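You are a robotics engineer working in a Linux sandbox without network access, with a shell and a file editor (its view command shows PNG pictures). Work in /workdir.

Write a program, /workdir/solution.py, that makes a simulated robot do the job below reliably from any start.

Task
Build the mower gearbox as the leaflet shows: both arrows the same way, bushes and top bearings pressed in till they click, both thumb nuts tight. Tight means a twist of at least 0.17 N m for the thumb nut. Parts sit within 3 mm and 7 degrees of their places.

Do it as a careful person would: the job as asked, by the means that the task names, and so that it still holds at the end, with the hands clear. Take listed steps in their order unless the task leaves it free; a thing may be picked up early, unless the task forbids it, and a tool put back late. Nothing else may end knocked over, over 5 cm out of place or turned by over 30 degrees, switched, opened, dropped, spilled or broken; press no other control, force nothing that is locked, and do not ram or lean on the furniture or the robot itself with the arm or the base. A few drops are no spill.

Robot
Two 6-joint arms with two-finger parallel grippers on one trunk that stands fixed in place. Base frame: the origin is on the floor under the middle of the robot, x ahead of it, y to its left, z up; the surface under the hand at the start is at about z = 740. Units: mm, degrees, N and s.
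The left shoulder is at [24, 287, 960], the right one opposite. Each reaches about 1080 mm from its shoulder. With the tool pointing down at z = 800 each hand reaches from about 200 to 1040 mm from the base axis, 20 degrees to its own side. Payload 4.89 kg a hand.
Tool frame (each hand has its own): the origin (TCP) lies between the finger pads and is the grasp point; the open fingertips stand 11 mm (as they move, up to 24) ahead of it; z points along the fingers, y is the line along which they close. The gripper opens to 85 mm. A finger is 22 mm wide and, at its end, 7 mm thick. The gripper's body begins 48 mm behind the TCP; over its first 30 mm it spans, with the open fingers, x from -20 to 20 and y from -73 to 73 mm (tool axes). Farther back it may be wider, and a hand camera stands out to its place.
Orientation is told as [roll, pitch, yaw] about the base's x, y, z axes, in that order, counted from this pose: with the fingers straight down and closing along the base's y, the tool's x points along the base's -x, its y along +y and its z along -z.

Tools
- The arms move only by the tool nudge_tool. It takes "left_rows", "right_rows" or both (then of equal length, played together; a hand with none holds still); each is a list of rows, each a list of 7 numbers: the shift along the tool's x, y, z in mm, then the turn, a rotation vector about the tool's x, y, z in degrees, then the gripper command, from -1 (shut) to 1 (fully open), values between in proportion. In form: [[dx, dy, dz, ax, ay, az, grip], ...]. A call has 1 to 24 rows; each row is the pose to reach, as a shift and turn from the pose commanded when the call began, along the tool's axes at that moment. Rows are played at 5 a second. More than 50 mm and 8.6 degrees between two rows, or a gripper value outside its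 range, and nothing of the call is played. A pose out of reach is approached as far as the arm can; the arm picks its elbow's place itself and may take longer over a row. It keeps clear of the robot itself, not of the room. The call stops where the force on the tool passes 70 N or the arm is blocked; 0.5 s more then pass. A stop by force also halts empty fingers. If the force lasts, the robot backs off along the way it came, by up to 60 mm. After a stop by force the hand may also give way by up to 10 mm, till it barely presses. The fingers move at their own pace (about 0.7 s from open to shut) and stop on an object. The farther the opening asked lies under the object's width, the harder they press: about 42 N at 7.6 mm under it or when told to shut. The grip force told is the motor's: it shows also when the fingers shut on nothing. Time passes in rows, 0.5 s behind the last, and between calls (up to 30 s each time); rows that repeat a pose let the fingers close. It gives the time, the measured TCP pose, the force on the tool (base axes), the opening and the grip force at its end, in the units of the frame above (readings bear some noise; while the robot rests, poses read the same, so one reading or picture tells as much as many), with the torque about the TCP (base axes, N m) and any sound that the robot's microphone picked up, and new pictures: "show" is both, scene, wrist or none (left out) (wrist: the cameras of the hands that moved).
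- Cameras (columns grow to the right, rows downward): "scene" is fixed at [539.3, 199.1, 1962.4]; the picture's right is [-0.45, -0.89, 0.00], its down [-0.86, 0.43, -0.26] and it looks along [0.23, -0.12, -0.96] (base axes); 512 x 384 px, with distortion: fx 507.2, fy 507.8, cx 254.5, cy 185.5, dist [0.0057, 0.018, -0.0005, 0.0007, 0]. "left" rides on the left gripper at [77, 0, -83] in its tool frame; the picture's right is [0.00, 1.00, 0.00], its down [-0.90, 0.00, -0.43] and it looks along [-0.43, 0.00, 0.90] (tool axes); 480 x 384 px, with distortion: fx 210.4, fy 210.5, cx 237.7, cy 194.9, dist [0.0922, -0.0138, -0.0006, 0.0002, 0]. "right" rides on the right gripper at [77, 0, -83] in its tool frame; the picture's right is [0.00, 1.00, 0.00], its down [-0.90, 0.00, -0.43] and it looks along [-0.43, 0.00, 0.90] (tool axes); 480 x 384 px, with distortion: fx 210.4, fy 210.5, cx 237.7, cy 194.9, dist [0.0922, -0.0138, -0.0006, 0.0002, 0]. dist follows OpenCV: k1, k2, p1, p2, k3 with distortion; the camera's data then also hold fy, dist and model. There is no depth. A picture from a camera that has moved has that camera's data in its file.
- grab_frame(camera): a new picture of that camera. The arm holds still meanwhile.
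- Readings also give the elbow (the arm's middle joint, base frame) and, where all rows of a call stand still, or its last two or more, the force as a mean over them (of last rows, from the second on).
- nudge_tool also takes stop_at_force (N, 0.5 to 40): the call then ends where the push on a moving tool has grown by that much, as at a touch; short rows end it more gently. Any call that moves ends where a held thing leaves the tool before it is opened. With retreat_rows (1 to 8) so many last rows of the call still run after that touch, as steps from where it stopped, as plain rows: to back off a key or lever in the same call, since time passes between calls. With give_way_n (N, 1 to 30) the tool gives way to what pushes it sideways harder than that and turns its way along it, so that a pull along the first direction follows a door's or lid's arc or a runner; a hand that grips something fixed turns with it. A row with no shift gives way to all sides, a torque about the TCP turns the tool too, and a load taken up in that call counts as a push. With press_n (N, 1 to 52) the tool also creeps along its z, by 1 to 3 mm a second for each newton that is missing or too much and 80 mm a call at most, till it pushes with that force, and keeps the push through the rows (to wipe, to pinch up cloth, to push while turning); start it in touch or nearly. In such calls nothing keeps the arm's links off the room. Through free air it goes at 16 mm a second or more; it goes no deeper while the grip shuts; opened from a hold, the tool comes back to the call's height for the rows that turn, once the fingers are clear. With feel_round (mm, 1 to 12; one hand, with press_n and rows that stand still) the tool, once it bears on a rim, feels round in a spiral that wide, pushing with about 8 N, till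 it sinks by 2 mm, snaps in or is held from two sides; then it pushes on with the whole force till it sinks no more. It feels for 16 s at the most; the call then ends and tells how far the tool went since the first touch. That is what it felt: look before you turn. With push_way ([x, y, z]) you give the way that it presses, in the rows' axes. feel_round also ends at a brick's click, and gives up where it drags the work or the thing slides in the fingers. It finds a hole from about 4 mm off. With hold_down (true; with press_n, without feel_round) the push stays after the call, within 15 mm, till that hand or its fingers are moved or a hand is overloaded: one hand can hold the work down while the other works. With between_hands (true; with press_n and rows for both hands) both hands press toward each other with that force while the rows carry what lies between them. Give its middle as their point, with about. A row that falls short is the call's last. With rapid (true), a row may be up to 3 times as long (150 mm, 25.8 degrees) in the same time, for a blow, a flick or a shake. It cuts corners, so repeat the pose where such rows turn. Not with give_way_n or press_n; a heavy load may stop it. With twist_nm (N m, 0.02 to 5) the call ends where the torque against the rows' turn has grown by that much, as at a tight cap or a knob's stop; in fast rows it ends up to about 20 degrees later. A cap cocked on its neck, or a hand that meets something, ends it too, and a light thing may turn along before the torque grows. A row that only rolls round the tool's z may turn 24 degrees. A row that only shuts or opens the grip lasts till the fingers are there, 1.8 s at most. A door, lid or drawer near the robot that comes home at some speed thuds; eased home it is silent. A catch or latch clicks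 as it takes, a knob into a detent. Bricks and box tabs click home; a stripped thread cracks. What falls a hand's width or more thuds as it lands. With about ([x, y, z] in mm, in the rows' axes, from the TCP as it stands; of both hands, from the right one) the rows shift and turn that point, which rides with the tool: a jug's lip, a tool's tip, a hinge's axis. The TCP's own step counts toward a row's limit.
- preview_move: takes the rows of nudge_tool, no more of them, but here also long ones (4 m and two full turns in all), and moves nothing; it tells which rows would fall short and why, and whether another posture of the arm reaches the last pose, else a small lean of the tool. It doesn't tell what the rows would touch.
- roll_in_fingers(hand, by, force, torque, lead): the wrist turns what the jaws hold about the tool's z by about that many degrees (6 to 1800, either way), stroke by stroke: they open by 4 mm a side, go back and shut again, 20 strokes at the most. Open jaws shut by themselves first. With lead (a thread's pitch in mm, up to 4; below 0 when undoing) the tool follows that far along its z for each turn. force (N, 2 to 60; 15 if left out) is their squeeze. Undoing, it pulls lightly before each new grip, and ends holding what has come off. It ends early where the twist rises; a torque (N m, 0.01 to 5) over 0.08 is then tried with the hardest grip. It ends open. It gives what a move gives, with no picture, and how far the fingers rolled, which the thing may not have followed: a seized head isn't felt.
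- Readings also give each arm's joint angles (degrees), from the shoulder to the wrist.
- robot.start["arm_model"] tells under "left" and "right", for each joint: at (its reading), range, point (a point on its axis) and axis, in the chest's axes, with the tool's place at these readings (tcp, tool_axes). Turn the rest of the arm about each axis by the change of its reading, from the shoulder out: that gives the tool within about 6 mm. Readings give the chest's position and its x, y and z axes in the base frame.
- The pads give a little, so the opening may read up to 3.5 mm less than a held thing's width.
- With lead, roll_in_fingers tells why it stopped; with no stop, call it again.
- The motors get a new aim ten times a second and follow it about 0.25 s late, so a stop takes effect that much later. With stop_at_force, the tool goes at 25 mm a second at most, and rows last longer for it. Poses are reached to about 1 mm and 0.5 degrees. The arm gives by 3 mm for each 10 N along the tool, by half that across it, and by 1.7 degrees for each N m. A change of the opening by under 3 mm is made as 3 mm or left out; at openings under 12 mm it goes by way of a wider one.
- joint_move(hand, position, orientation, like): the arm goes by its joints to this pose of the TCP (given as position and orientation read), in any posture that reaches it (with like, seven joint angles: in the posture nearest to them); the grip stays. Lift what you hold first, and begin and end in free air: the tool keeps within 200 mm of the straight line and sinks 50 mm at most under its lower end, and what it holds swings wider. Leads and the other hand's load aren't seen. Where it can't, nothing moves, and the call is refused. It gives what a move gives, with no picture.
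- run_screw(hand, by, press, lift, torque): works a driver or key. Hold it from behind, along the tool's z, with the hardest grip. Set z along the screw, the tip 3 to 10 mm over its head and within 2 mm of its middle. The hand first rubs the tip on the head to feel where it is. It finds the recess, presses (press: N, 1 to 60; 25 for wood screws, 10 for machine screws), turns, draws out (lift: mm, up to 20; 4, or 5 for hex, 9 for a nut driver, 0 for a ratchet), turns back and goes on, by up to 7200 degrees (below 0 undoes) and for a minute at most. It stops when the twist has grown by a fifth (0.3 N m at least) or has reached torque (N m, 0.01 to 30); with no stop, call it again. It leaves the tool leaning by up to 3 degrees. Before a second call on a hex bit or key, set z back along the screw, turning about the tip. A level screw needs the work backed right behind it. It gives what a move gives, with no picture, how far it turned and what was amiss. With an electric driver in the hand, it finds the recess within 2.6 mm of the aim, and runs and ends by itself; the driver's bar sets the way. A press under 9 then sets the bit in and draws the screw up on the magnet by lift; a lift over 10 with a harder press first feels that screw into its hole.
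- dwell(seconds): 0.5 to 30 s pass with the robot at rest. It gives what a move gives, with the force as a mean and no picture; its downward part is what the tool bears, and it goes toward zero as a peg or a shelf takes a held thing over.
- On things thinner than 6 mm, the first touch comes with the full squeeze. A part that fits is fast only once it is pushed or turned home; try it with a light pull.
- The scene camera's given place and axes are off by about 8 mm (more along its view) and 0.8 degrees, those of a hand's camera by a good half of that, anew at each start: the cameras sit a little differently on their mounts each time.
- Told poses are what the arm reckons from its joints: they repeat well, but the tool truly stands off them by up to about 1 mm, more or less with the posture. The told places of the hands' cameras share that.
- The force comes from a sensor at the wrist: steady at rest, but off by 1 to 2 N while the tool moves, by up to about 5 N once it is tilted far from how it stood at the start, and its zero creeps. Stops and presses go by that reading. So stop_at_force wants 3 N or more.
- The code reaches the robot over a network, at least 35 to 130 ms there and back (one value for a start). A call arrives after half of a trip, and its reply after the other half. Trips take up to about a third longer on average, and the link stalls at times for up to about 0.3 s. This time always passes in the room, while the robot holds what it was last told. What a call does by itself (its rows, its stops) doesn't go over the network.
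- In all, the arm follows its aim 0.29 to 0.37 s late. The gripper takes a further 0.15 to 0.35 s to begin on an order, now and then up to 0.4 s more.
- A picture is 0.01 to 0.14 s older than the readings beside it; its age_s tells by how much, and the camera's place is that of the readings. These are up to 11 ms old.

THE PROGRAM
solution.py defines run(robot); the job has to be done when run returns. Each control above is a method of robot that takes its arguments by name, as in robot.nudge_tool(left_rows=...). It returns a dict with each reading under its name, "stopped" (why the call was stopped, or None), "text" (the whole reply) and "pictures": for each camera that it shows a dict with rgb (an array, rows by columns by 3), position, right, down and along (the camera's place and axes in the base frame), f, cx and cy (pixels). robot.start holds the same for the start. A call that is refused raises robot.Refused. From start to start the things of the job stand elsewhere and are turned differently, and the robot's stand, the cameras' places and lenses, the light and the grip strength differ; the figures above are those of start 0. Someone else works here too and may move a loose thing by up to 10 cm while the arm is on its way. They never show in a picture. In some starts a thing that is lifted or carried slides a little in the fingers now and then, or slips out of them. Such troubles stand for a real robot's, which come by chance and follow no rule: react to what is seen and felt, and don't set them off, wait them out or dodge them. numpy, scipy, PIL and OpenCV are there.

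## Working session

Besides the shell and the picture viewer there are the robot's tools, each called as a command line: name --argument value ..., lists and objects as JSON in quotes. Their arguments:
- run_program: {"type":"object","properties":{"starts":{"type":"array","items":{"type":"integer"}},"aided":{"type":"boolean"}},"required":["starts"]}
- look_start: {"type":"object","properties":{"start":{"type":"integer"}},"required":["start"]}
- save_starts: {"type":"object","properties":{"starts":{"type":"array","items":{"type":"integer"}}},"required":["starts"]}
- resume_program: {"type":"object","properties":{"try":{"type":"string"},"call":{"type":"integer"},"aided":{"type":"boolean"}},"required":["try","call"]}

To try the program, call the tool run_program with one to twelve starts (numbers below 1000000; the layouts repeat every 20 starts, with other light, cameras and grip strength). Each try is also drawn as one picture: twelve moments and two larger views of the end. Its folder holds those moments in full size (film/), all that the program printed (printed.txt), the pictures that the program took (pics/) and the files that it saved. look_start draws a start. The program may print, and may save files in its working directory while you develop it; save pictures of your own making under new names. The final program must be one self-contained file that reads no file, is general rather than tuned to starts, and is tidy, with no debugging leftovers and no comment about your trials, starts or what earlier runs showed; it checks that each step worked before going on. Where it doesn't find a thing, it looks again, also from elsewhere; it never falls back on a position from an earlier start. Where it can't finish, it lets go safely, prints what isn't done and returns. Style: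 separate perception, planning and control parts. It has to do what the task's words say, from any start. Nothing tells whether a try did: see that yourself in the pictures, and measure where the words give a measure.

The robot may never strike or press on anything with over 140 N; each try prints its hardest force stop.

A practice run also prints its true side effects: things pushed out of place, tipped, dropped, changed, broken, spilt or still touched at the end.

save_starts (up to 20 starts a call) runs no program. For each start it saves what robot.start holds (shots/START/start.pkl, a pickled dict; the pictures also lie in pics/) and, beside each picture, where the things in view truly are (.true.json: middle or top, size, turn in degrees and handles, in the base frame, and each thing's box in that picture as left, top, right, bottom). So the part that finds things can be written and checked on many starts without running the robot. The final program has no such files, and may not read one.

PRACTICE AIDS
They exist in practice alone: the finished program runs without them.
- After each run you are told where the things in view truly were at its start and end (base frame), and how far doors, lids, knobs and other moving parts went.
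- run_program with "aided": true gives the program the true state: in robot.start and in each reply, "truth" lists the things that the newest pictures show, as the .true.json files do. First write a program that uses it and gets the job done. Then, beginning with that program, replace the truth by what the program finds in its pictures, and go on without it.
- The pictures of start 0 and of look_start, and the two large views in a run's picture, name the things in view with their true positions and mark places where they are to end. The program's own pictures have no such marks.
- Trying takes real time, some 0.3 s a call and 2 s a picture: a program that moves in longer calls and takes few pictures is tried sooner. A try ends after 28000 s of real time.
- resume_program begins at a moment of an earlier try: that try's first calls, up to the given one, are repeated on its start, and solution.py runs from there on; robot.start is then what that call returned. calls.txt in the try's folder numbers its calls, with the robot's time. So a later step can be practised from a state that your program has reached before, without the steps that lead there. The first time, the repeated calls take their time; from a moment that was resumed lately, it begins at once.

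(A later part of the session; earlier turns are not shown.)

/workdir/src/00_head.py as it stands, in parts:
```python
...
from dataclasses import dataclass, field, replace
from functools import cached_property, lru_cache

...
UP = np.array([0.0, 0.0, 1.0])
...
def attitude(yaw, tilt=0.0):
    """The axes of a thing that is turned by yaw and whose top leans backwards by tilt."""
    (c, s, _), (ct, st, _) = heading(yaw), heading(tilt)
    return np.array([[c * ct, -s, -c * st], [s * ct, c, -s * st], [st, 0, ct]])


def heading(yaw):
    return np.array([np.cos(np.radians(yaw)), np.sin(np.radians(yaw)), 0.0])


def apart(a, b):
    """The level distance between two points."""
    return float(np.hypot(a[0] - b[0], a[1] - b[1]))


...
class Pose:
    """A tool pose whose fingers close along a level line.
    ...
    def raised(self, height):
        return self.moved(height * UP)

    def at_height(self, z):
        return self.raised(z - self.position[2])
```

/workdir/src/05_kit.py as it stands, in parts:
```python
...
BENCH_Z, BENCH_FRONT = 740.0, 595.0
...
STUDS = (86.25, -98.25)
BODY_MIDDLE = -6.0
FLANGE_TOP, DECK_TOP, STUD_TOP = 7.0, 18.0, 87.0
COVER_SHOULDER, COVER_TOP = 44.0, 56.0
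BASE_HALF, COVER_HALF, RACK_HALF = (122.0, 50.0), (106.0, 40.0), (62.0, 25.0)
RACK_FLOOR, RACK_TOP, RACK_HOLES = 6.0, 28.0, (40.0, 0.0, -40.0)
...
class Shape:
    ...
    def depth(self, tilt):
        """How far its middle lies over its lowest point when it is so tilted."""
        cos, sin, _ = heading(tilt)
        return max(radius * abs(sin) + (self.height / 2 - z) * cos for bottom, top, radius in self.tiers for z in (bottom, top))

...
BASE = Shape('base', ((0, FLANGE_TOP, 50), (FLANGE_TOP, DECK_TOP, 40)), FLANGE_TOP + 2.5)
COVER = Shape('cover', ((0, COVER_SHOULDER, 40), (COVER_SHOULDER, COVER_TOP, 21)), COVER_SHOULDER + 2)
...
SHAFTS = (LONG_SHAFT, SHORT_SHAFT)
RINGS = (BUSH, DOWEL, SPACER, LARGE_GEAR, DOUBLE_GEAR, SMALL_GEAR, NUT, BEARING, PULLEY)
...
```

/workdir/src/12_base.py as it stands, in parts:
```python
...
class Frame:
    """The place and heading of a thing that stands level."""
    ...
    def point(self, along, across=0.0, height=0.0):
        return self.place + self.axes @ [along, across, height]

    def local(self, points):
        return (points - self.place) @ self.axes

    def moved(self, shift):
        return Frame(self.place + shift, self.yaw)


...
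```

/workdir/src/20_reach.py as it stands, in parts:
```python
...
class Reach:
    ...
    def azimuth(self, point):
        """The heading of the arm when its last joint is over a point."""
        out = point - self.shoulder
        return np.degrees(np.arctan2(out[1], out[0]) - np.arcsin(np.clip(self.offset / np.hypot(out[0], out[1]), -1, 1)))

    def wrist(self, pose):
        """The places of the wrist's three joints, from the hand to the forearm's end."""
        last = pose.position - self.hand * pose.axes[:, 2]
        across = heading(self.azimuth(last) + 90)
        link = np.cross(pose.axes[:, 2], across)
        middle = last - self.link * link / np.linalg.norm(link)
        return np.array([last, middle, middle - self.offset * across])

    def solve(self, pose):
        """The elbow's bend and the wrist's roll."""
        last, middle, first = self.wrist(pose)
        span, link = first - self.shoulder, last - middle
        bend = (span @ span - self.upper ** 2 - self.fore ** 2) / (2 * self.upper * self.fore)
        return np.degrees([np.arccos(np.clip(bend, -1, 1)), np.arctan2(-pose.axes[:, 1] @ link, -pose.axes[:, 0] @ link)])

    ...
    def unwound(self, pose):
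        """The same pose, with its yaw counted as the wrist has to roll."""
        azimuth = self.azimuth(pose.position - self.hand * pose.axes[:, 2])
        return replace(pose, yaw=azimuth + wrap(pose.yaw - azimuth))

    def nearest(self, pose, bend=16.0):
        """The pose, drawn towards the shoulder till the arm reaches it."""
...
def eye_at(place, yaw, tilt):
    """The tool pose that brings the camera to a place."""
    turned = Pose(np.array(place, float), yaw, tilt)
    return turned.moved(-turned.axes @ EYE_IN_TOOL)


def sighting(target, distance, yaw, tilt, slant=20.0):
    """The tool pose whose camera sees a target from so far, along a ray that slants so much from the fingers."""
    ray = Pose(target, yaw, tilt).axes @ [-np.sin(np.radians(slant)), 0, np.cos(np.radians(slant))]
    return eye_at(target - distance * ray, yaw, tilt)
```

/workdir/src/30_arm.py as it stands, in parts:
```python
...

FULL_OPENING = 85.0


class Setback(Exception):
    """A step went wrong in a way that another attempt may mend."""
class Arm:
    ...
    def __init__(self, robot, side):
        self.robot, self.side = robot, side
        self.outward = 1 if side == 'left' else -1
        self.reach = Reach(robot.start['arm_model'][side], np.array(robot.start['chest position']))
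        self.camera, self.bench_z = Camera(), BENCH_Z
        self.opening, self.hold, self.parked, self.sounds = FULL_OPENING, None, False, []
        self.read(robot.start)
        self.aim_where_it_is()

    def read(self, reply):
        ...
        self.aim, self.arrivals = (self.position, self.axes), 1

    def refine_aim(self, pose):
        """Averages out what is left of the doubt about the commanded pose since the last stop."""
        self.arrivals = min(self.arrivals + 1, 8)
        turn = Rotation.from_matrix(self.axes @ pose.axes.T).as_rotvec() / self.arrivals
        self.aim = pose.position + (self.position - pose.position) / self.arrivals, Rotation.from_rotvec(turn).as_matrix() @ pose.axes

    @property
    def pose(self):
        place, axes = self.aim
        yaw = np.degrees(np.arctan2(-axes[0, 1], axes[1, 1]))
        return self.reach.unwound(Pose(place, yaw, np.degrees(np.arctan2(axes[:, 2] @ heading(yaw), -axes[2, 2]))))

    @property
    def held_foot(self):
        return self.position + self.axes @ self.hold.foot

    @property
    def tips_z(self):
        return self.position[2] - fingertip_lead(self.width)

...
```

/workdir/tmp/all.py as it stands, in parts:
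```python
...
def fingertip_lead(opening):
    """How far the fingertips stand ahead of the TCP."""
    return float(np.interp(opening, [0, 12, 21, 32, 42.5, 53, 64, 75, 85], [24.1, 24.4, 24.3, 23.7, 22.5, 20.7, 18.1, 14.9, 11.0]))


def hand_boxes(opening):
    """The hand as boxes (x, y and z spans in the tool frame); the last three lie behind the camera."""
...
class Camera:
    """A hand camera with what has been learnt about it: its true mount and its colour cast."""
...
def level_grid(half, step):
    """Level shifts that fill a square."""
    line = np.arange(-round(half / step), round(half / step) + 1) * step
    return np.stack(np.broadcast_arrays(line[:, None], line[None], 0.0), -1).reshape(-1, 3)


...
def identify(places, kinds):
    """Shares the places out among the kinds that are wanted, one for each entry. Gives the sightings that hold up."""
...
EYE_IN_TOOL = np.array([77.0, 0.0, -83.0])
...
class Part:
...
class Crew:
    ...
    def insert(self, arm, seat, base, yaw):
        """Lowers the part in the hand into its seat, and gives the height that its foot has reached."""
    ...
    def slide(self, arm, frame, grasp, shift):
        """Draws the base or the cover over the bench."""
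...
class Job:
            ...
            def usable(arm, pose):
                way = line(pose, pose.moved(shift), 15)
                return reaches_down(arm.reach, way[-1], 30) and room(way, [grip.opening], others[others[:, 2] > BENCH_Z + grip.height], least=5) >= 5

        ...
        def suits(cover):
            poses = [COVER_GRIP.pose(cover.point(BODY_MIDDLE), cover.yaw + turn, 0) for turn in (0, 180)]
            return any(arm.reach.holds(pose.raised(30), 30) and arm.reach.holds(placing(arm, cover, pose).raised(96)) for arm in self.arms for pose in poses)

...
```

```bash
cd /workdir; cat > src/22_scene.py <<'EOF'
def line(start, goal, step, turn=8.0):
    """Evenly spaced poses from just after start up to goal."""
    shift, swing, lean = goal.position - start.position, goal.yaw - start.yaw, goal.tilt - start.tilt
    count = int(np.ceil(max(np.linalg.norm(shift) / step, np.hypot(swing, lean) / turn, 1e-6)))
    return [Pose(start.position + shift * t, start.yaw + swing * t, start.tilt + lean * t) for t in np.arange(1, count + 1) / count]


def prism(half, corner, top, bottom=0.0):
    """Points on the top and the walls of an upright block with rounded corners."""
    half = np.array(half, float)
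    grid = np.stack(np.meshgrid(*(np.linspace(-h, h, int(h / 3) + 2) for h in half), indexing='ij'), -1)
    core = np.clip(grid, corner - half, half - corner)
    grid = core + (grid - core) * corner / np.maximum(np.linalg.norm(grid - core, axis=-1, keepdims=True), corner)
    rim = np.concatenate([grid[0], grid[-1], grid[1:-1, 0], grid[1:-1, -1]])
    layers = [np.insert(grid.reshape(-1, 2), 2, top, 1)] + [np.insert(rim, 2, z, 1) for z in np.arange(top - 7, bottom, -7)]
    return np.concatenate(layers)


def column(radius, top, bottom=0.0):
    return prism((radius, radius), radius, top, bottom)


def part_points(part):
    kind = part.kind
    if part.tilt % 180 == 0 or kind in RINGS:
        points = np.concatenate([column(radius, top, bottom) for bottom, top, radius in kind.tiers])
    else:
        points = np.arange(0, kind.height + 1, 4)[:, None, None] * UP + column(kind.radius, 0)
    return points.reshape(-1, 3) @ part.axes.T + part.origin


BODY = BODY_MIDDLE * heading(0)
STUD_POINTS = np.concatenate([column(4, STUD_TOP) + along * heading(0) for along in STUDS])
BASE_POINTS = np.r_[prism(BASE_HALF, 12, FLANGE_TOP) + BODY, prism(COVER_HALF, 25, DECK_TOP, FLANGE_TOP) + BODY, STUD_POINTS]
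COVER_POINTS = np.r_[prism(COVER_HALF, 25, COVER_SHOULDER), prism((106, 21), 14, COVER_TOP, COVER_SHOULDER)] + BODY
RACK_POINTS = prism(RACK_HALF, 1, RACK_TOP)


def beside(points, frame, half):
    """The level distance of points from the oblong of the base or the cover."""
    return np.linalg.norm(np.maximum(np.abs(frame.local(points)[..., :2] - BODY[:2]) - half, 0), axis=-1)


@dataclass
class Scene:
    """What is known of the bench: where things stand and how far the gearbox is built."""
    base: Frame = None
    cover: Frame = None           # as long as it is loose
    rack: Frame = None
    leaflet: tuple = None
    loose: list = field(default_factory=list)
    filled: list = field(default_factory=list)
    covered: bool = False
    doubted: list = field(default_factory=list)    # BASE, COVER and parts, where they have to be found again
    felt: list = field(default_factory=list)       # places where the hand has met something unseen

    def gearbox_outline(self, eye):
        return gearbox_outline(eye, self.filled, self.covered)

    def in_seat(self, seat):
        return Part(seat.kind, self.base.point(seat.along, 0, seat.height))

    def parts(self, *left_out):
        return [part for part in self.loose if part not in left_out] + [self.in_seat(seat) for seat in self.filled]

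    def leaflet_points(self):
        right, left = self.leaflet
        along = (left - right) / apart(left, right)
        edge = right + np.arange(-20, apart(left, right) + 20, 10)[:, None] * along
        return np.concatenate([edge + z * (UP + 0.42 * np.cross(along, UP)) for z in np.arange(0, 270, 12)])

    def obstacles(self, *left_out):
        """Points on everything that the hand must not hit."""
        points = [np.zeros((0, 3))] + [part_points(part) for part in self.parts(*left_out)]
        points += [column(2, place[2] - BENCH_Z) + np.r_[place[:2], BENCH_Z] for place in self.felt]
        if self.leaflet:
            points.append(self.leaflet_points())
        if self.rack:
            points.append(self.rack.world(RACK_POINTS))
        if self.base and BASE not in left_out:
            points.append(self.base.world(np.r_[BASE_POINTS, COVER_POINTS + DECK_TOP * UP] if self.covered else BASE_POINTS))
        if self.cover and COVER not in left_out:
            points.append(self.cover.world(COVER_POINTS))
        return np.concatenate(points)

    def missing(self, kinds=RINGS):
        """One entry for each part that is neither built in nor known to be on the bench."""
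        return [kind for kind in kinds for _ in range(kind.count - sum(thing.kind is kind for thing in self.loose + self.filled))]

    def news(self, places):
        """Those of the places seen where no part is known to stand."""
        bodies = [(frame, half) for frame, half in ((self.base, BASE_HALF), (self.cover, COVER_HALF)) if frame]
        return [place for place in places if all(beside(place[0].part.foot, *body) > 3 for body in bodies)
                and all(apart(place[0].part.foot, part.foot) > 10 for part in self.loose)]

    def add_missing(self, places):
        self.loose += [sighting.part for sighting in identify(self.news(places), self.missing())]

    def note_moved(self, places):
        """Takes in parts that a picture shows in a new place and no longer in their old one."""
        unseen = [part for part in self.loose if all(apart(place[0].part.foot, part.foot) > 10 for place in places)]
        for best, *_ in self.news(places):
            near = [part for part in unseen if part.kind is best.part.kind and not part.tilt and apart(part.foot, best.part.foot) < 115]
            if near and best.agreement > 0.6:
                part = min(near, key=lambda part: apart(part.foot, best.part.foot))
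                unseen.remove(part)
                part.foot = best.part.foot

    def lose(self, kind, place, yaw=0.0):
        """Notes that a thing has left the hand or its seat there, so that it is looked for."""
        place = np.r_[place[:2], BENCH_Z]
        if kind is COVER:
            self.cover = Frame(place - BODY_MIDDLE * heading(yaw), yaw)
            self.doubted.append(COVER)
        else:
            self.loose.append(Part(kind, place))
            self.doubted.append(self.loose[-1])


@dataclass(frozen=True)
class Hold:
    """How a thing sits in the hand."""
    kind: Shape
    width: float
    middle: np.ndarray    # the thing's middle in the tool's frame
    tilt: float           # the tool's tilt where the thing is taken or set down
    lean: float = 0.0     # the thing's own tilt there
    slack: float = 4.5    # how much narrower it may turn out to be

    @property
    def opening(self):
        return min(self.width + 16, FULL_OPENING)

    @property
    def tips(self):
        """How high the fingertips' lowest corner is over the thing's foot."""
        cos, sin, _ = heading(self.tilt)
        x, _, z = self.middle
        return self.kind.depth(self.lean) + x * sin - PAD_HALF * abs(sin) - (fingertip_lead(self.width) - z) * cos

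    @property
    def hover(self):
        """The rise that brings the fingertips well over the thing."""
        return self.kind.top(self.lean) - self.tips + 13

    @property
    def box(self):
        half = np.array([COVER_HALF[0] if self.kind is COVER else self.kind.radius, self.kind.radius, self.kind.height / 2])
        return np.array([np.c_[-half, half]])

    def pose(self, foot, yaw):
        turned = Pose(foot + self.kind.depth(self.lean) * UP, yaw, self.tilt)
        return turned.moved(-turned.axes @ self.middle)

    def turned(self, angle):
        return replace(self, tilt=self.tilt - angle, lean=self.lean - angle)


def upright_hold(kind, tilt, height=None):
    """The hold on a standing thing. A leaning finger is set so that its lowest corner ends at the height."""
    aside = np.clip(tilt / 4, -5, 5)
    tips = (height or kind.grip_height) + (PAD_HALF - abs(aside)) * abs(heading(tilt)[1])
    middle = np.array([aside, 0, fingertip_lead(2 * kind.tiers[-1][2])]) + Pose(UP, 0.0, tilt).axes[2] * (kind.height / 2 - tips)
    return Hold(kind, 2 * kind.tiers[-1][2], middle, tilt)


def turning_hold(kind, tilt, lean, turn):
    """The hold across a fallen part's widest tier that grips most of it, with the fingertips clear of the floor
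    both before and after the turn. Gives None if there is none."""
    bottom, top, radius = max(kind.tiers, key=lambda tier: tier[2])
    lead = fingertip_lead(2 * radius)
    middles = level_grid(30, 0.75)[:, [0, 2, 1]] + (lead - 10) * UP
    holds = Hold(kind, 2 * radius, middles.T, tilt, lean)
    axis = Pose(UP, 0.0, tilt).axes.T @ attitude(0.0, lean)[:, 2]
    x, _, z = (middles + (np.linspace(bottom, top, 60) - kind.height / 2)[:, None, None] * axis).T
    gripped = (top - bottom) * ((np.abs(x) < PAD_HALF - 0.5) & (z < lead - 0.5) & (z > lead - PAD_LENGTH)).mean(1)
    before, after = holds.tips, holds.turned(turn).tips
    scores = np.minimum(gripped, 9) + 0.6 * (np.minimum(before, 4) + np.minimum(after, 4)) - 0.05 * np.linalg.norm(middles - (lead - 8) * UP, axis=1)
    scores[(gripped < 3) | (before < 1.3) | (after < -1)] = -np.inf
    return replace(holds, middle=middles[scores.argmax()]) if np.isfinite(scores.max()) else None


def gap_to_boxes(points, boxes):
    out = np.maximum(np.maximum(boxes[:, :, 0] - points[:, None], points[:, None] - boxes[:, :, 1]), 0)
    return np.sqrt((out * out).sum(2).min(initial=1e6))


def room(reach, poses, opening, obstacles, hold=None, least=-1.0, floor=BENCH_Z):
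    """How near the wrist, the hand and its load come to the obstacles and the floor. The count ends once that is under least."""
    hand, gap = np.array([box for each in np.atleast_1d(opening) for box in hand_boxes(each)]), 40.0
    for pose in poses:
        solids = [(hand, pose.position, pose.axes)]
        if hold:
            solids.append((hold.box, pose.position + pose.axes @ hold.middle, attitude(pose.yaw, pose.tilt - hold.tilt + hold.lean)))
        for boxes, place, axes in solids:
            lowest = place[2] + (boxes * axes[2][:, None]).min(2).sum(1).min()
            near = obstacles[obstacles[:, 2] > lowest - gap]
            near = near[np.abs(near[:, :2] - place[:2]).max(1) < 200]
            gap = min(gap, lowest - floor, gap_to_boxes((near - place) @ axes, boxes))
        joints = reach.wrist(pose)
        joints = np.r_[joints, (joints[1:] + joints[:-1]) / 2]
        near = obstacles[obstacles[:, 2] > joints[:, 2].min() - WRIST_RADIUS - gap]
        gap = min(gap, np.linalg.norm(near[:, None] - joints, axis=2).min(initial=1e3) - WRIST_RADIUS, joints[:, 2].min() - WRIST_RADIUS - BENCH_Z)
        if gap < least:
            break
    return gap


def room_to_descend(reach, hold, foot, yaw, obstacles):
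    """The room for the open hand on its way straight down to a thing; below 0 if the arm does not reach it so."""
    pose = hold.pose(foot, yaw)
    if not (reach.holds(pose) and reach.holds(pose.raised(max(hold.hover, 34)))):
        return -1.0
    higher = obstacles[obstacles[:, 2] > foot[2] + hold.tips - 0.8]
    return room(reach, [pose.raised(rise) for rise in (0, 12, 25, 40, 60)], hold.opening, higher, least=3, floor=0)


EOF
cat > src/24_plans.py <<'EOF'
# ----------------------------------------------------------------------------------------------
# Planning: routes, looks, grasps and places
# ----------------------------------------------------------------------------------------------

TILTS = (0, -10, -19, -28, -36, -44)
STEEPEST_MOUNT = 20
LEAST_TILT, MOST_TILT = -52, 38


def plan_route(reach, start, goal, openings, obstacles, hold=None):
    """The lowest clear way up, across and down. Gives the three legs as lists of poses."""
    goal, routes = reach.unwound(goal), []
    for height in max(start.position[2], goal.position[2]) + np.arange(0, 240, 12):
        corners = [start, start.at_height(height), goal.at_height(height), goal]
        steps = (30, 45, 30) if hold else (40, 65, 35)
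        legs = [[reach.nearest(pose) for pose in line(a, b, step, 19)] for a, b, step in zip(corners, corners[1:], steps)]
        poses = [start] + sum(legs, [])
        aside = [pose for a, b in zip(poses, poses[1:]) for pose in line(a, b, 12, 7)
                 if all(apart(pose.position, end.position) + abs(pose.yaw - end.yaw) + abs(pose.tilt - end.tilt) > 3 for end in (start, goal))]
        routes.append((room(reach, aside, openings, obstacles, hold, 6), legs))
        if routes[-1][0] >= 14:
            break
    gap, legs = max(routes, key=lambda route: route[0])
    return legs if gap >= 6 else None


def plan_look(reach, target, yaw, tilt, distances, opening, obstacles, hold=None, slants=(-6, 0, 9, 18), free_sight=False):
    """A pose so turned whose camera sees the target as squarely and nearly as may be. Gives its cost and the pose."""
    options = sorted((abs(slant + tilt) + 0.2 * (distance - distances[0]), distance, slant) for distance in distances for slant in slants)
    higher = obstacles[obstacles[:, 2] > target[2] + 8] - target
    for cost, distance, slant in options:
        pose = sighting(target, distance, yaw, tilt, slant)
        if reach.holds(pose) and room(reach, [pose], opening, obstacles, hold) >= 14:
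            way = (pose.position + pose.axes @ EYE_IN_TOOL - target) / distance
            if not free_sight or np.linalg.norm(np.cross(higher, way), axis=1).min(initial=99) > 12:
                return cost, pose
    return None


def plan_overviews(arms, target, obstacles, close=False):
    """Arms and poses for pictures round a point, the best one first and the others from other sides."""
    distances, slants = ((150, 175, 200), (25, 34)) if close else ((220, 260), (18, 30))
    options = []
    for arm, turn, tilt in itertools.product(arms, np.arange(-160, 161, 20), (0, -15, -30, -44)):
        look = plan_look(arm.reach, target, arm.reach.azimuth(target) + turn, tilt, distances, FULL_OPENING, obstacles, slants=slants, free_sight=close)
        if look:
            eye = look[1].position + look[1].axes @ EYE_IN_TOOL
            distance = np.linalg.norm(eye - target)
            options.append((0.3 * abs(tilt) + 0.2 * distance + 25 * arm.parked, arm, look[1], (eye - target) / distance))
    chosen = []
    while options and len(chosen) < 3:
        def cost(option):
            return option[0] - 120 * min([0.65] + [np.linalg.norm(option[3] - other[3]) for other in chosen])

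        chosen.append(options.pop(int(np.argmin([cost(option) for option in options]))))
    return [(arm, pose) for _, arm, pose, _ in sorted(chosen, key=lambda option: (option[1].parked, option[1].reach.unwound(option[2]).yaw))]


@dataclass
class Grasp:
    """A way to take a thing: with which arm, how, and from where to look at it first."""
    cost: float
    arm: object
    hold: Hold
    yaw: float
    look: Pose = None
    along: float = BODY_MIDDLE    # where the base or the cover is taken
    turn: float = 0.0             # how far a fallen part is then turned towards upright


def cheapest(grasps):
    return min(filter(None, grasps), key=lambda grasp: grasp.cost, default=None)


def effort(arm, yaw, gap):
    return 4 * max(14 - gap, 0) + 0.04 * abs(yaw - arm.pose.yaw) + 10 * arm.parked


def plan_grasp(arms, part, holds, obstacles, usable=lambda arm, hold: True):
    """The best grasp of a standing part, with the first of the holds that its place allows."""
    top = part.foot + part.kind.height * UP
    for hold in holds:
        grasps = []
        for arm in arms:
            yaws = arm.reach.azimuth(part.foot) + np.arange(-165, 166, 15)
            gaps = [(yaw, gap) for yaw in yaws if (gap := room_to_descend(arm.reach, hold, part.foot, yaw, obstacles)) >= 4]
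            for yaw, gap in gaps if gaps and usable(arm, hold) else []:
                look = (plan_look(arm.reach, top, yaw, hold.tilt, (135, 160, 190), hold.opening, obstacles, free_sight=True)
                        or plan_look(arm.reach, top, yaw, hold.tilt, (220,), hold.opening, obstacles))
                if look:
                    grasps.append(Grasp(abs(hold.tilt) + look[0] + effort(arm, yaw, gap), arm, hold, yaw, look[1]))
        if grasps:
            return cheapest(grasps)
    return None


def plan_turn(arms, part, obstacles):
    """A grasp of a fallen part with which it can be turned towards upright, or at least be carried to a better place."""
    kind = part.kind
    ways = [(part.yaw, part.tilt), (part.yaw + 180, -part.tilt)]
    if kind.alike_both_ways:
        ways += [(part.yaw + 180, 180 - part.tilt), (part.yaw, part.tilt - 180)]
    if part.tilt == 180:
        ways = list(itertools.product(np.arange(0, 360, 20), (180, -180)))
    holds = lru_cache(partial(turning_hold, kind))

    def grasps(turning):
        for yaw, lean in ways:
            turn = float(np.clip(lean, -90, 90)) * turning
            for tilt in np.unique(np.linspace(LEAST_TILT + max(turn, 0), MOST_TILT + min(turn, 0), 7).round()):
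                hold = holds(tilt, lean, turn)
                for arm in arms if hold else []:
                    gap = room_to_descend(arm.reach, hold, part.foot, yaw, obstacles)
                    cost = 0.5 * (abs(tilt) + abs(tilt - turn) + abs(lean - turn)) + effort(arm, yaw, gap)
                    yield Grasp(cost, arm, hold, yaw, turn=turn) if gap >= 3 else None

    return cheapest(grasps(True)) or cheapest(grasps(False)) or plan_rough_grasp(arms, part, obstacles)


def plan_rough_grasp(arms, part, obstacles):
    """A grasp of a fallen part that is not square to its axis: the fingers push it straight as they shut."""
    kind, grasps = part.kind, []
    for askew, tilt in itertools.product(np.arange(15, 360, 15), TILTS):
        cos, sin, _ = np.abs(heading(askew))
        width = 2 * kind.radius * (cos if kind in RINGS else 1 / max(cos, 0.1)) + min(kind.height, 30) * sin
        if width < 72 and (kind in RINGS or sin < 0.6):
            lying = Hold(kind, width, np.array([np.clip(tilt / 3, -9, 9), 0, 0]), tilt, part.tilt, width - 8)
            hold = replace(lying, middle=lying.middle + Pose(UP, 0.0, tilt).axes[2] * (lying.tips - 1.8))
            for arm in arms:
                gap = room_to_descend(arm.reach, hold, part.foot, part.yaw + askew, obstacles)
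                grasps += [Grasp(abs(tilt) + 60 * sin + effort(arm, part.yaw + askew, gap), arm, hold, part.yaw + askew)] * bool(gap >= 3)
    return cheapest(grasps)


def plan_mount(reach, scene, seat, hold):
    """The tool's yaw for putting a part into its seat, and the pose from which to measure the gearbox first."""
    base, options = scene.base, []
    obstacles, foot = scene.obstacles(), base.point(seat.along, 0, seat.height)
    on_axis = np.linalg.norm((obstacles - foot)[:, :2], axis=1) < 5.5
    thinned = np.where(on_axis[:, None], obstacles * UP + foot * [1, 1, 0], obstacles) - 3 * UP
    target = base.point(0.6 * seat.along, 0, DECK_TOP + scene.covered * COVER_TOP)
    for turn in np.arange(0, 360, 15):
        yaw, askew = base.yaw + turn, abs((turn + 90) % 180 - 90)
        swings = (0, -16, 16) if seat.teeth else (0,)
        if all(reach.holds(hold.pose(foot + rise * UP, yaw + swing)) for swing in swings for rise in (0, seat.entries[0] - seat.height + 10)):
            gap = room_to_descend(reach, hold, foot, yaw, thinned)
            look = gap >= 4 and plan_look(reach, target, yaw, hold.tilt, (185, 210, 235, 260, 290), hold.width, obstacles, hold, (0, 8, 16))
            if look:
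                options.append((0.3 * askew + look[0] + 4 * max(12 - gap, 0), yaw, look[1]))
    return min(options, key=lambda option: option[0])[1:] if options else None


def plan_press(arms, scene, seat):
    """The first of the arms that can press on a part upright, its yaw, and a pose from which to measure the gearbox."""
    base, obstacles = scene.base, scene.obstacles()
    over = base.point(seat.along, 0, seat.height + seat.kind.height + 60)
    for arm in arms:
        poses = [arm.reach.unwound(Pose(over, base.yaw + turn)) for turn in (0, 180)]
        for pose in sorted(poses, key=lambda pose: abs(pose.yaw - arm.pose.yaw)):
            if arm.reach.holds(pose, 18):
                target = base.point(0.6 * seat.along, 0, DECK_TOP + scene.covered * COVER_TOP)
                look = plan_look(arm.reach, target, pose.yaw, 0, (185, 210, 240, 270), 32, obstacles, slants=(0, 8, 16, 24))
                if look:
                    return arm, pose.yaw, look[1]
    return None


def plan_set_down(arm, scene, takers, banned=None):
    """A free spot for the part in the hand, where one of the takers reaches it well. Gives the spot and the tool's yaw."""
    obstacles, hold = scene.obstacles(), arm.hold
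    spots = np.array([(x, y, BENCH_Z) for x in np.arange(BENCH_FRONT + 50, 900, 12) for y in np.arange(-570, 571, 12)])
    gaps = cKDTree(obstacles[:, :2]).query(spots[:, :2])[0] - hold.kind.radius
    tall = cKDTree(obstacles[obstacles[:, 2] > BENCH_Z + 40, :2]).query(spots[:, :2])[0]
    allowed = ~banned(spots, hold.kind.radius) if banned else True
    may_fall = hold.lean != 0 or hold.kind in SHAFTS
    for spacing in (60, 45, 26) if may_fall else (26,):
        free = allowed & (gaps > spacing) & (tall > spacing + 45) & (spots[:, 0] > BENCH_FRONT + 2 * spacing - 10)
        for spot in sorted(spots[free], key=partial(apart, arm.position)):
            if any(taker.reach.solve(Pose(spot + 120 * UP))[0] >= 32 + 20 * may_fall for taker in takers):
                for yaw in sorted(arm.reach.azimuth(spot) + np.arange(-160, 161, 20), key=lambda yaw: abs(yaw - arm.pose.yaw)):
                    if room_to_descend(arm.reach, hold, spot, yaw, obstacles) >= 7:
                        return spot, yaw
    return None


def swept_gap(points, frame, half, shift):
    """How near a sliding body comes to each point."""
    return np.min([beside(points - t * shift, frame, half) for t in np.linspace(0, 1, 2 + int(np.linalg.norm(shift) / 12))], 0)


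def plan_slides(frame, half, suits, fixed, movable):
    """Shifts that bring the base or the cover to a place that suits, the easiest first, each with the parts in its way."""
    fixed = fixed[beside(fixed, frame, half) < 330]
    fixed = fixed[np.unique(np.round(fixed[:, :2] / 5), axis=0, return_index=True)[1]]
    feet, radii = np.array([part.foot for part in movable]).reshape(-1, 3), np.array([part.kind.radius for part in movable])
    fixed_gap, loose_gap = np.minimum(beside(fixed, frame, half) - 2, 12), np.minimum(beside(feet, frame, half) - radii - 1, 12)
    slides = []
    for shift in level_grid(260, 10):
        moved = frame.moved(shift)
        front = min(moved.point(BODY_MIDDLE + x, y)[0] for x in (-half[0], half[0]) for y in (-half[1], half[1]))
        if front > BENCH_FRONT + 10 and (beside(fixed, moved, half) > 22).all() and suits(moved):
            if (swept_gap(fixed, frame, half, shift) >= fixed_gap).all():
                blocking = (swept_gap(feet, frame, half, shift) - radii < loose_gap) | (beside(feet, moved, half) - radii < 16)
                slides.append((100 * blocking.sum() + np.linalg.norm(shift), shift, list(itertools.compress(movable, blocking))))
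    return [slide[1:] for slide in sorted(slides, key=lambda slide: slide[0])]


def builders(arms, base, bend):
    """The arms that reach both studs with the tool upright."""
    poses = [Pose(base.point(along, 0, STUD_TOP + 45)) for along in STUDS]
    return [arm for arm in arms if all(arm.reach.solve(pose)[0] >= bend for pose in poses)]


def plan_body_grasp(arms, body, frame, alongs, steepest, obstacles, usable):
    """The best grasp across the base or the cover, at one of these places along it."""
    top = frame.point(BODY_MIDDLE, 0, body.height)
    for tilt in (tilt for tilt in (0, -8, 8, -16, 16, -24, -32, -40) if abs(tilt) <= steepest):
        hold, grasps = upright_hold(body, tilt), []
        for arm, along, yaw in itertools.product(arms, alongs, (frame.yaw, frame.yaw + 180)):
            gap = room_to_descend(arm.reach, hold, frame.point(along), yaw, obstacles)
            if gap >= 5 and usable(arm, hold, frame.point(along), yaw):
                look = plan_look(arm.reach, top, yaw, tilt, (200, 230, 260), hold.opening, obstacles, slants=(-4, 4, 12, 20))
                grasps.append(Grasp((look[0] if look else 40) + 0.3 * abs(along - BODY_MIDDLE) + 3 * max(12 - gap, 0), arm, hold, yaw, look and look[1], along))
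        for grasp in sorted(grasps, key=lambda grasp: grasp.cost):
            looks = [grasp.look] if grasp.look else [pose for _, pose in plan_overviews([grasp.arm], top, obstacles)]
            if looks:
                return replace(grasp, look=looks[0])
    return None


def survey_poses(arm, shift):
    """Three rows of poses from which a hand's camera sees its half of the bench."""
    ys = np.array((590, 410, 230, 50) if arm.outward > 0 else (-560, -390, -220, -60)) + shift[1]

    def facing_out(x, y, z, tilt):
        return eye_at([x + shift[0], y, z], arm.reach.azimuth(np.array([x - 40.0, y, 900])) + 160 * arm.outward, tilt)

    poses = [eye_at([685 + shift[0], y, 990], 0, -10) for y in ys]
    poses += [facing_out(810, y, 990, -12) for y in ys[::-1]] + [facing_out(930, y, 1015, -28) for y in ys]
    return [arm.reach.nearest(pose, 20) for pose in poses]


def calibration_poses(arm, target):
    """Poses that show the base from all round, so that the camera's mount can be told from the base's place."""
    poses = []
    for roll, side in ((155, -1), (155, 1), (80, 1), (80, -1), (0, -1), (0, 1), (-80, 1), (-80, -1), (-155, -1), (-155, 1)):
        yaw = arm.reach.azimuth(target) + arm.outward * roll
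        pose = sighting(target, 230, yaw, -20 if abs(roll) > 100 else 0, 22).moved(70 * side * heading(yaw + 90))
        poses.append(arm.reach.nearest(pose.at_height(max(pose.position[2], 884)), 22))
    return poses


EOF
python3 - <<'EOF'
s=open('/workdir/src/00_head.py').read()
s=s.replace("from functools import cached_property, lru_cache","from functools import cached_property, lru_cache, partial")
open('/workdir/src/00_head.py','w').write(s)
s=open('/workdir/src/12_base.py').read()
s=s.replace('''    def local(self, points):
        return (points - self.place) @ self.axes
''','''    def local(self, points):
        return (points - self.place) @ self.axes

    def world(self, points):
        return points @ self.axes.T + self.place
''')
open('/workdir/src/12_base.py','w').write(s)
s=open('/workdir/src/30_arm.py').read()
s=s.replace("FULL_OPENING = 85.0\n\n\n","\n")
s=s.replace("self.camera, self.bench_z = Camera(), BENCH_Z","self.camera = Camera()")
s=s.replace("        return self.position + self.axes @ self.hold.foot\n","        return self.position + self.axes @ self.hold.middle - self.hold.kind.depth(self.hold.lean) * UP\n")
s=s.replace('''    @property
    def grips(self):
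        """Whether the fingers still stand at the width of what they hold."""
        return -4.0 < self.width - self.hold.grip.width < 2.0

''','')
open('/workdir/src/30_arm.py','w').write(s)
EOF
sed -n 1,12p src/30_arm.py; cut -c1-260 runs/021_start2/notes.txt | sed -n 141,215p
```

```text
# ----------------------------------------------------------------------------------------------
# Control: one arm
# ----------------------------------------------------------------------------------------------


class Setback(Exception):
    """A step went wrong in a way that another attempt may mend."""


class Arm:
    """Moves one arm. It keeps track of the pose last commanded, from which the robot counts each call's rows."""

[394 803] STEP putting in a thumb nut cpu 136
[397 808]   locate thumb nut [ 770.96 -369.41  740.37] moved [ 1.92 -1.33  0.  ] 0.5 29
[401 817]   picked right thumb nut yaw -127 tilt 0 w 22.8 [-0.1 -0.2 -1.4]
[402 819]    !! right nudge_tool [770.2, -365.8, 917.1] [-0.5, 0.1, -0.5] 0.0 [] stopped in row 5 (right hand): the held thing left the tool; the commanded pose is now the measured one stops so far: 1, the hardest at 70 N | stopped in row 5 (right hand): the h
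[403 821] PRINT putting in a thumb nut: a part has slipped out of the fingers
[406 825]   locate thumb nut [ 757.52 -242.44  740.37] moved [ 0.4  -1.12  0.  ] 0.48 28
[410 835]   picked right thumb nut yaw -131 tilt 0 w 23.9 [-0.1  0.1 -1.4]
[412 837]    truth in hand long shaft [ -84.53   -0.73 -101.58] tilt 0
[412 837]   body [786.29 -61.91 740.88] 237.93 moved [0.47 0.46 0.51] 0.04 0.83 143
[415 844]   lowered 86.6 end 80.2 yaw 238 F [-0.7  0.  -0.7] w 23.9
[416 850]    !! right nudge_tool [739.4, -136.6, 850.0] [-0.4, 0.3, -0.2] 23.9 [] stopped in row 2 (right hand): it sank and bears again, or is held from two sides; the commanded pose is now the measured one stops so far: 1, the hardest at 70 N | stopped in ro
[417 852]   lowered 81.6 end 80.2 yaw 238 F [-0.5 -0.2  2.3] w 23.9
[418 914]    !! right roll_in_fingers [739.2, -136.2, 847.4] [-0.1, -0.2, -0.4] 35.5 []  stops so far: 1, the hardest at 70 N | fingers rolled: 920.0 | strokes: 6
[419 978]    !! right roll_in_fingers [739.8, -136.1, 844.9] [-0.3, 0.3, -0.7] 35.5 []  stops so far: 1, the hardest at 70 N | fingers rolled: 900.0 | strokes: 6
[420 1015]    !! right roll_in_fingers [739.8, -136.3, 844.4] [-0.2, 0.2, -0.7] 35.9 [] the twist at the wrist rose to the torque asked for stops so far: 1, the hardest at 70 N | fingers rolled: 310.0 | strokes: 4 | stopped: the twist at the wrist rose to the 
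[422 1018] STEP putting in a thumb nut cpu 138
[425 1022]   locate thumb nut [ 787.18 -387.2   740.37] moved [-0.31 -0.37  0.  ] 0.52 30
[429 1032]   picked right thumb nut yaw -83 tilt 0 w 22.8 [-0.7  0.2 -1.1]
[431 1035]    truth in hand long shaft [  27.09    0.26 -101.07] tilt 0
[431 1035]   body [786.47 -62.02 740.91] 238.0 moved [ 0.18 -0.11  0.54] 0.07 0.73 266
[434 1042]   lowered 86.8 end 80.2 yaw 238 F [-0.7  0.1 -0.1] w 22.8
[435 1047]    !! right nudge_tool [836.6, 19.5, 850.3] [0.0, 0.5, 1.0] 22.8 [] stopped in row 2 (right hand): it sank and bears again, or is held from two sides; the commanded pose is now the measured one stops so far: 1, the hardest at 70 N | stopped in row 2
[436 1048]   lowered 81.6 end 80.2 yaw 238 F [0.  0.4 2.5] w 22.8
[437 1110]    !! right roll_in_fingers [837.3, 20.6, 847.4] [-0.4, 0.2, -0.4] 34.8 []  stops so far: 1, the hardest at 70 N | fingers rolled: 910.0 | strokes: 6
[438 1173]    !! right roll_in_fingers [837.1, 20.7, 844.8] [0.0, 0.1, -0.2] 34.8 []  stops so far: 1, the hardest at 70 N | fingers rolled: 900.0 | strokes: 6
[439 1209]    !! right roll_in_fingers [836.4, 19.9, 844.0] [-0.5, 0.5, -0.4] 34.8 [] the twist at the wrist rose to the torque asked for stops so far: 1, the hardest at 70 N | fingers rolled: 305.0 | strokes: 4 | stopped: the twist at the wrist rose to the to
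[441 1212] STEP putting in a top bearing cpu 139
[444 1218]   locate top bearing [ 848.48 -221.18  740.37] moved [0.31 0.06 0.  ] 0.99 88
[448 1227]   picked right top bearing yaw -70 tilt 0 w 23.9 [-0.5  0.4 -0.2]
[450 1230]    truth in hand long shaft [-57.3   -0.43 -97.97] tilt 0
[450 1230]   body [786.55 -62.1  740.8 ] 237.98 moved [ 0.08 -0.08  0.42] -0.03 0.78 194
[453 1239]   lowered 73.2 end 66.0 yaw 238 F [-0.7  0.2  0.6] w 23.9
[454 1247]    !! right nudge_tool [763.5, -98.2, 841.5] [-1.2, -0.4, 1.0] 23.9 [] stopped in row 2 (right hand): it sank and bears again, or is held from two sides; the commanded pose is now the measured one stops so far: 1, the hardest at 70 N | stopped in ro
[456 1250]   lowered 68.4 end 66.0 yaw 238 F [-1.1  0.2  0.2] w 23.9
[458 1253] STEP pressing in a top bearing cpu 141
[463 1263]   bears 1.85 F [-0.8  0.1  0.1] w 14.1
[465 1268]    !! right nudge_tool [764.4, -98.5, 847.4] [-7.0, -3.7, 31.2] 10.8 ['snap']  heard: snap | stops so far: 1, the hardest at 70 N
[465 1268]   pressed True 82.66 F [-7.  -3.7 31.2] w 10.8
[468 1273] STEP putting in a top bearing cpu 141
[471 1280]   locate top bearing [752.79  78.04 740.37] moved [-0.21  0.04  0.  ] 1.0 89
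[475 1290]   picked right top bearing yaw 102 tilt 0 w 23.9 [-0.6  0.  -0.5]
[477 1295]    truth in hand top bearing [ 0.34 -0.87  1.73] tilt 0
[477 1295]   body [786.24 -62.29 740.79] 237.98 moved [-0.31 -0.19  0.42] 0.01 0.78 282
[479 1303]   lowered 66.1 end 66.0 yaw 238 F [-0.6 -0.2  0. ] w 23.6
[481 1306] STEP pressing in a top bearing cpu 143
[486 1316]   bears 1.95 F [-0.7  0.1  0.7] w 14.1
[487 1318]    !! right nudge_tool [786.2, -62.0, 847.3] [-6.1, -2.3, 22.2] 14.4 ['snap']  heard: snap | stops so far: 1, the hardest at 70 N
[487 1318]   pressed True 82.55 F [-6.1 -2.3 22.2] w 14.4
[490 1323] STEP putting in a top bearing cpu 143
[493 1330]   locate top bearing [704.57 -36.48 740.37] moved [ 1.05 -0.51  0.  ] 1.0 89
[497 1339]   picked right top bearing yaw 156 tilt 0 w 24.9 [-0.4 -0.2 -0.5]
[499 1345]    truth in hand top bearing [-51.52  -0.51 -75.67] tilt 0
[499 1345]   body [786.4  -62.02 741.2 ] 237.95 moved [0.16 0.27 0.82] -0.04 0.82 366
[502 1353]   lowered 68.3 end 66.0 yaw 238 F [-0.4 -0.4  0.3] w 23.9
[504 1357] STEP pressing in a top bearing cpu 144
[509 1366]   bears 1.95 F [-0.5 -0.4  1. ] w 14.1
[511 1371]    !! right nudge_tool [810.2, -26.1, 846.5] [-5.0, -4.5, 29.0] 13.7 ['snap']  heard: snap | stops so far: 1, the hardest at 70 N
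[511 1371]   pressed True 81.75 F [-5.  -4.5 29. ] w 13.7
[514 1377]    !! right nudge_tool [809.7, -25.5, 864.9] [-0.4, -0.1, -0.7] 32.9 [] stopped in row 3 (right hand): the held thing left the tool; the commanded pose is now the measured one stops so far: 1, the hardest at 70 N | stopped in row 3 (right hand): the
[515 1378] STEP putting in a pulley cpu 144
[518 1383]   locate pulley [ 739.15 -460.15  740.37] moved [ 0.54 -0.11  0.  ] 0.91 94
[522 1393]   picked right pulley yaw -120 tilt 0 w 20.7 [-0.5 -0.3 -0.9]
[524 1396]    truth in hand belt pulley [ 1.07 -0.41 -0.67] tilt 0
[524 1396]   body [786.89 -62.   740.98] 237.87 moved [0.49 0.02 0.61] -0.07 0.86 318
[527 1404]   lowered 83.1 end 80.8 yaw 238 F [-0.4 -0.2  0.4] w 20.7
[529 1408] PRINT The gearbox is built.
[530 1412] PRINT clock 1411.5 cpu 145
```

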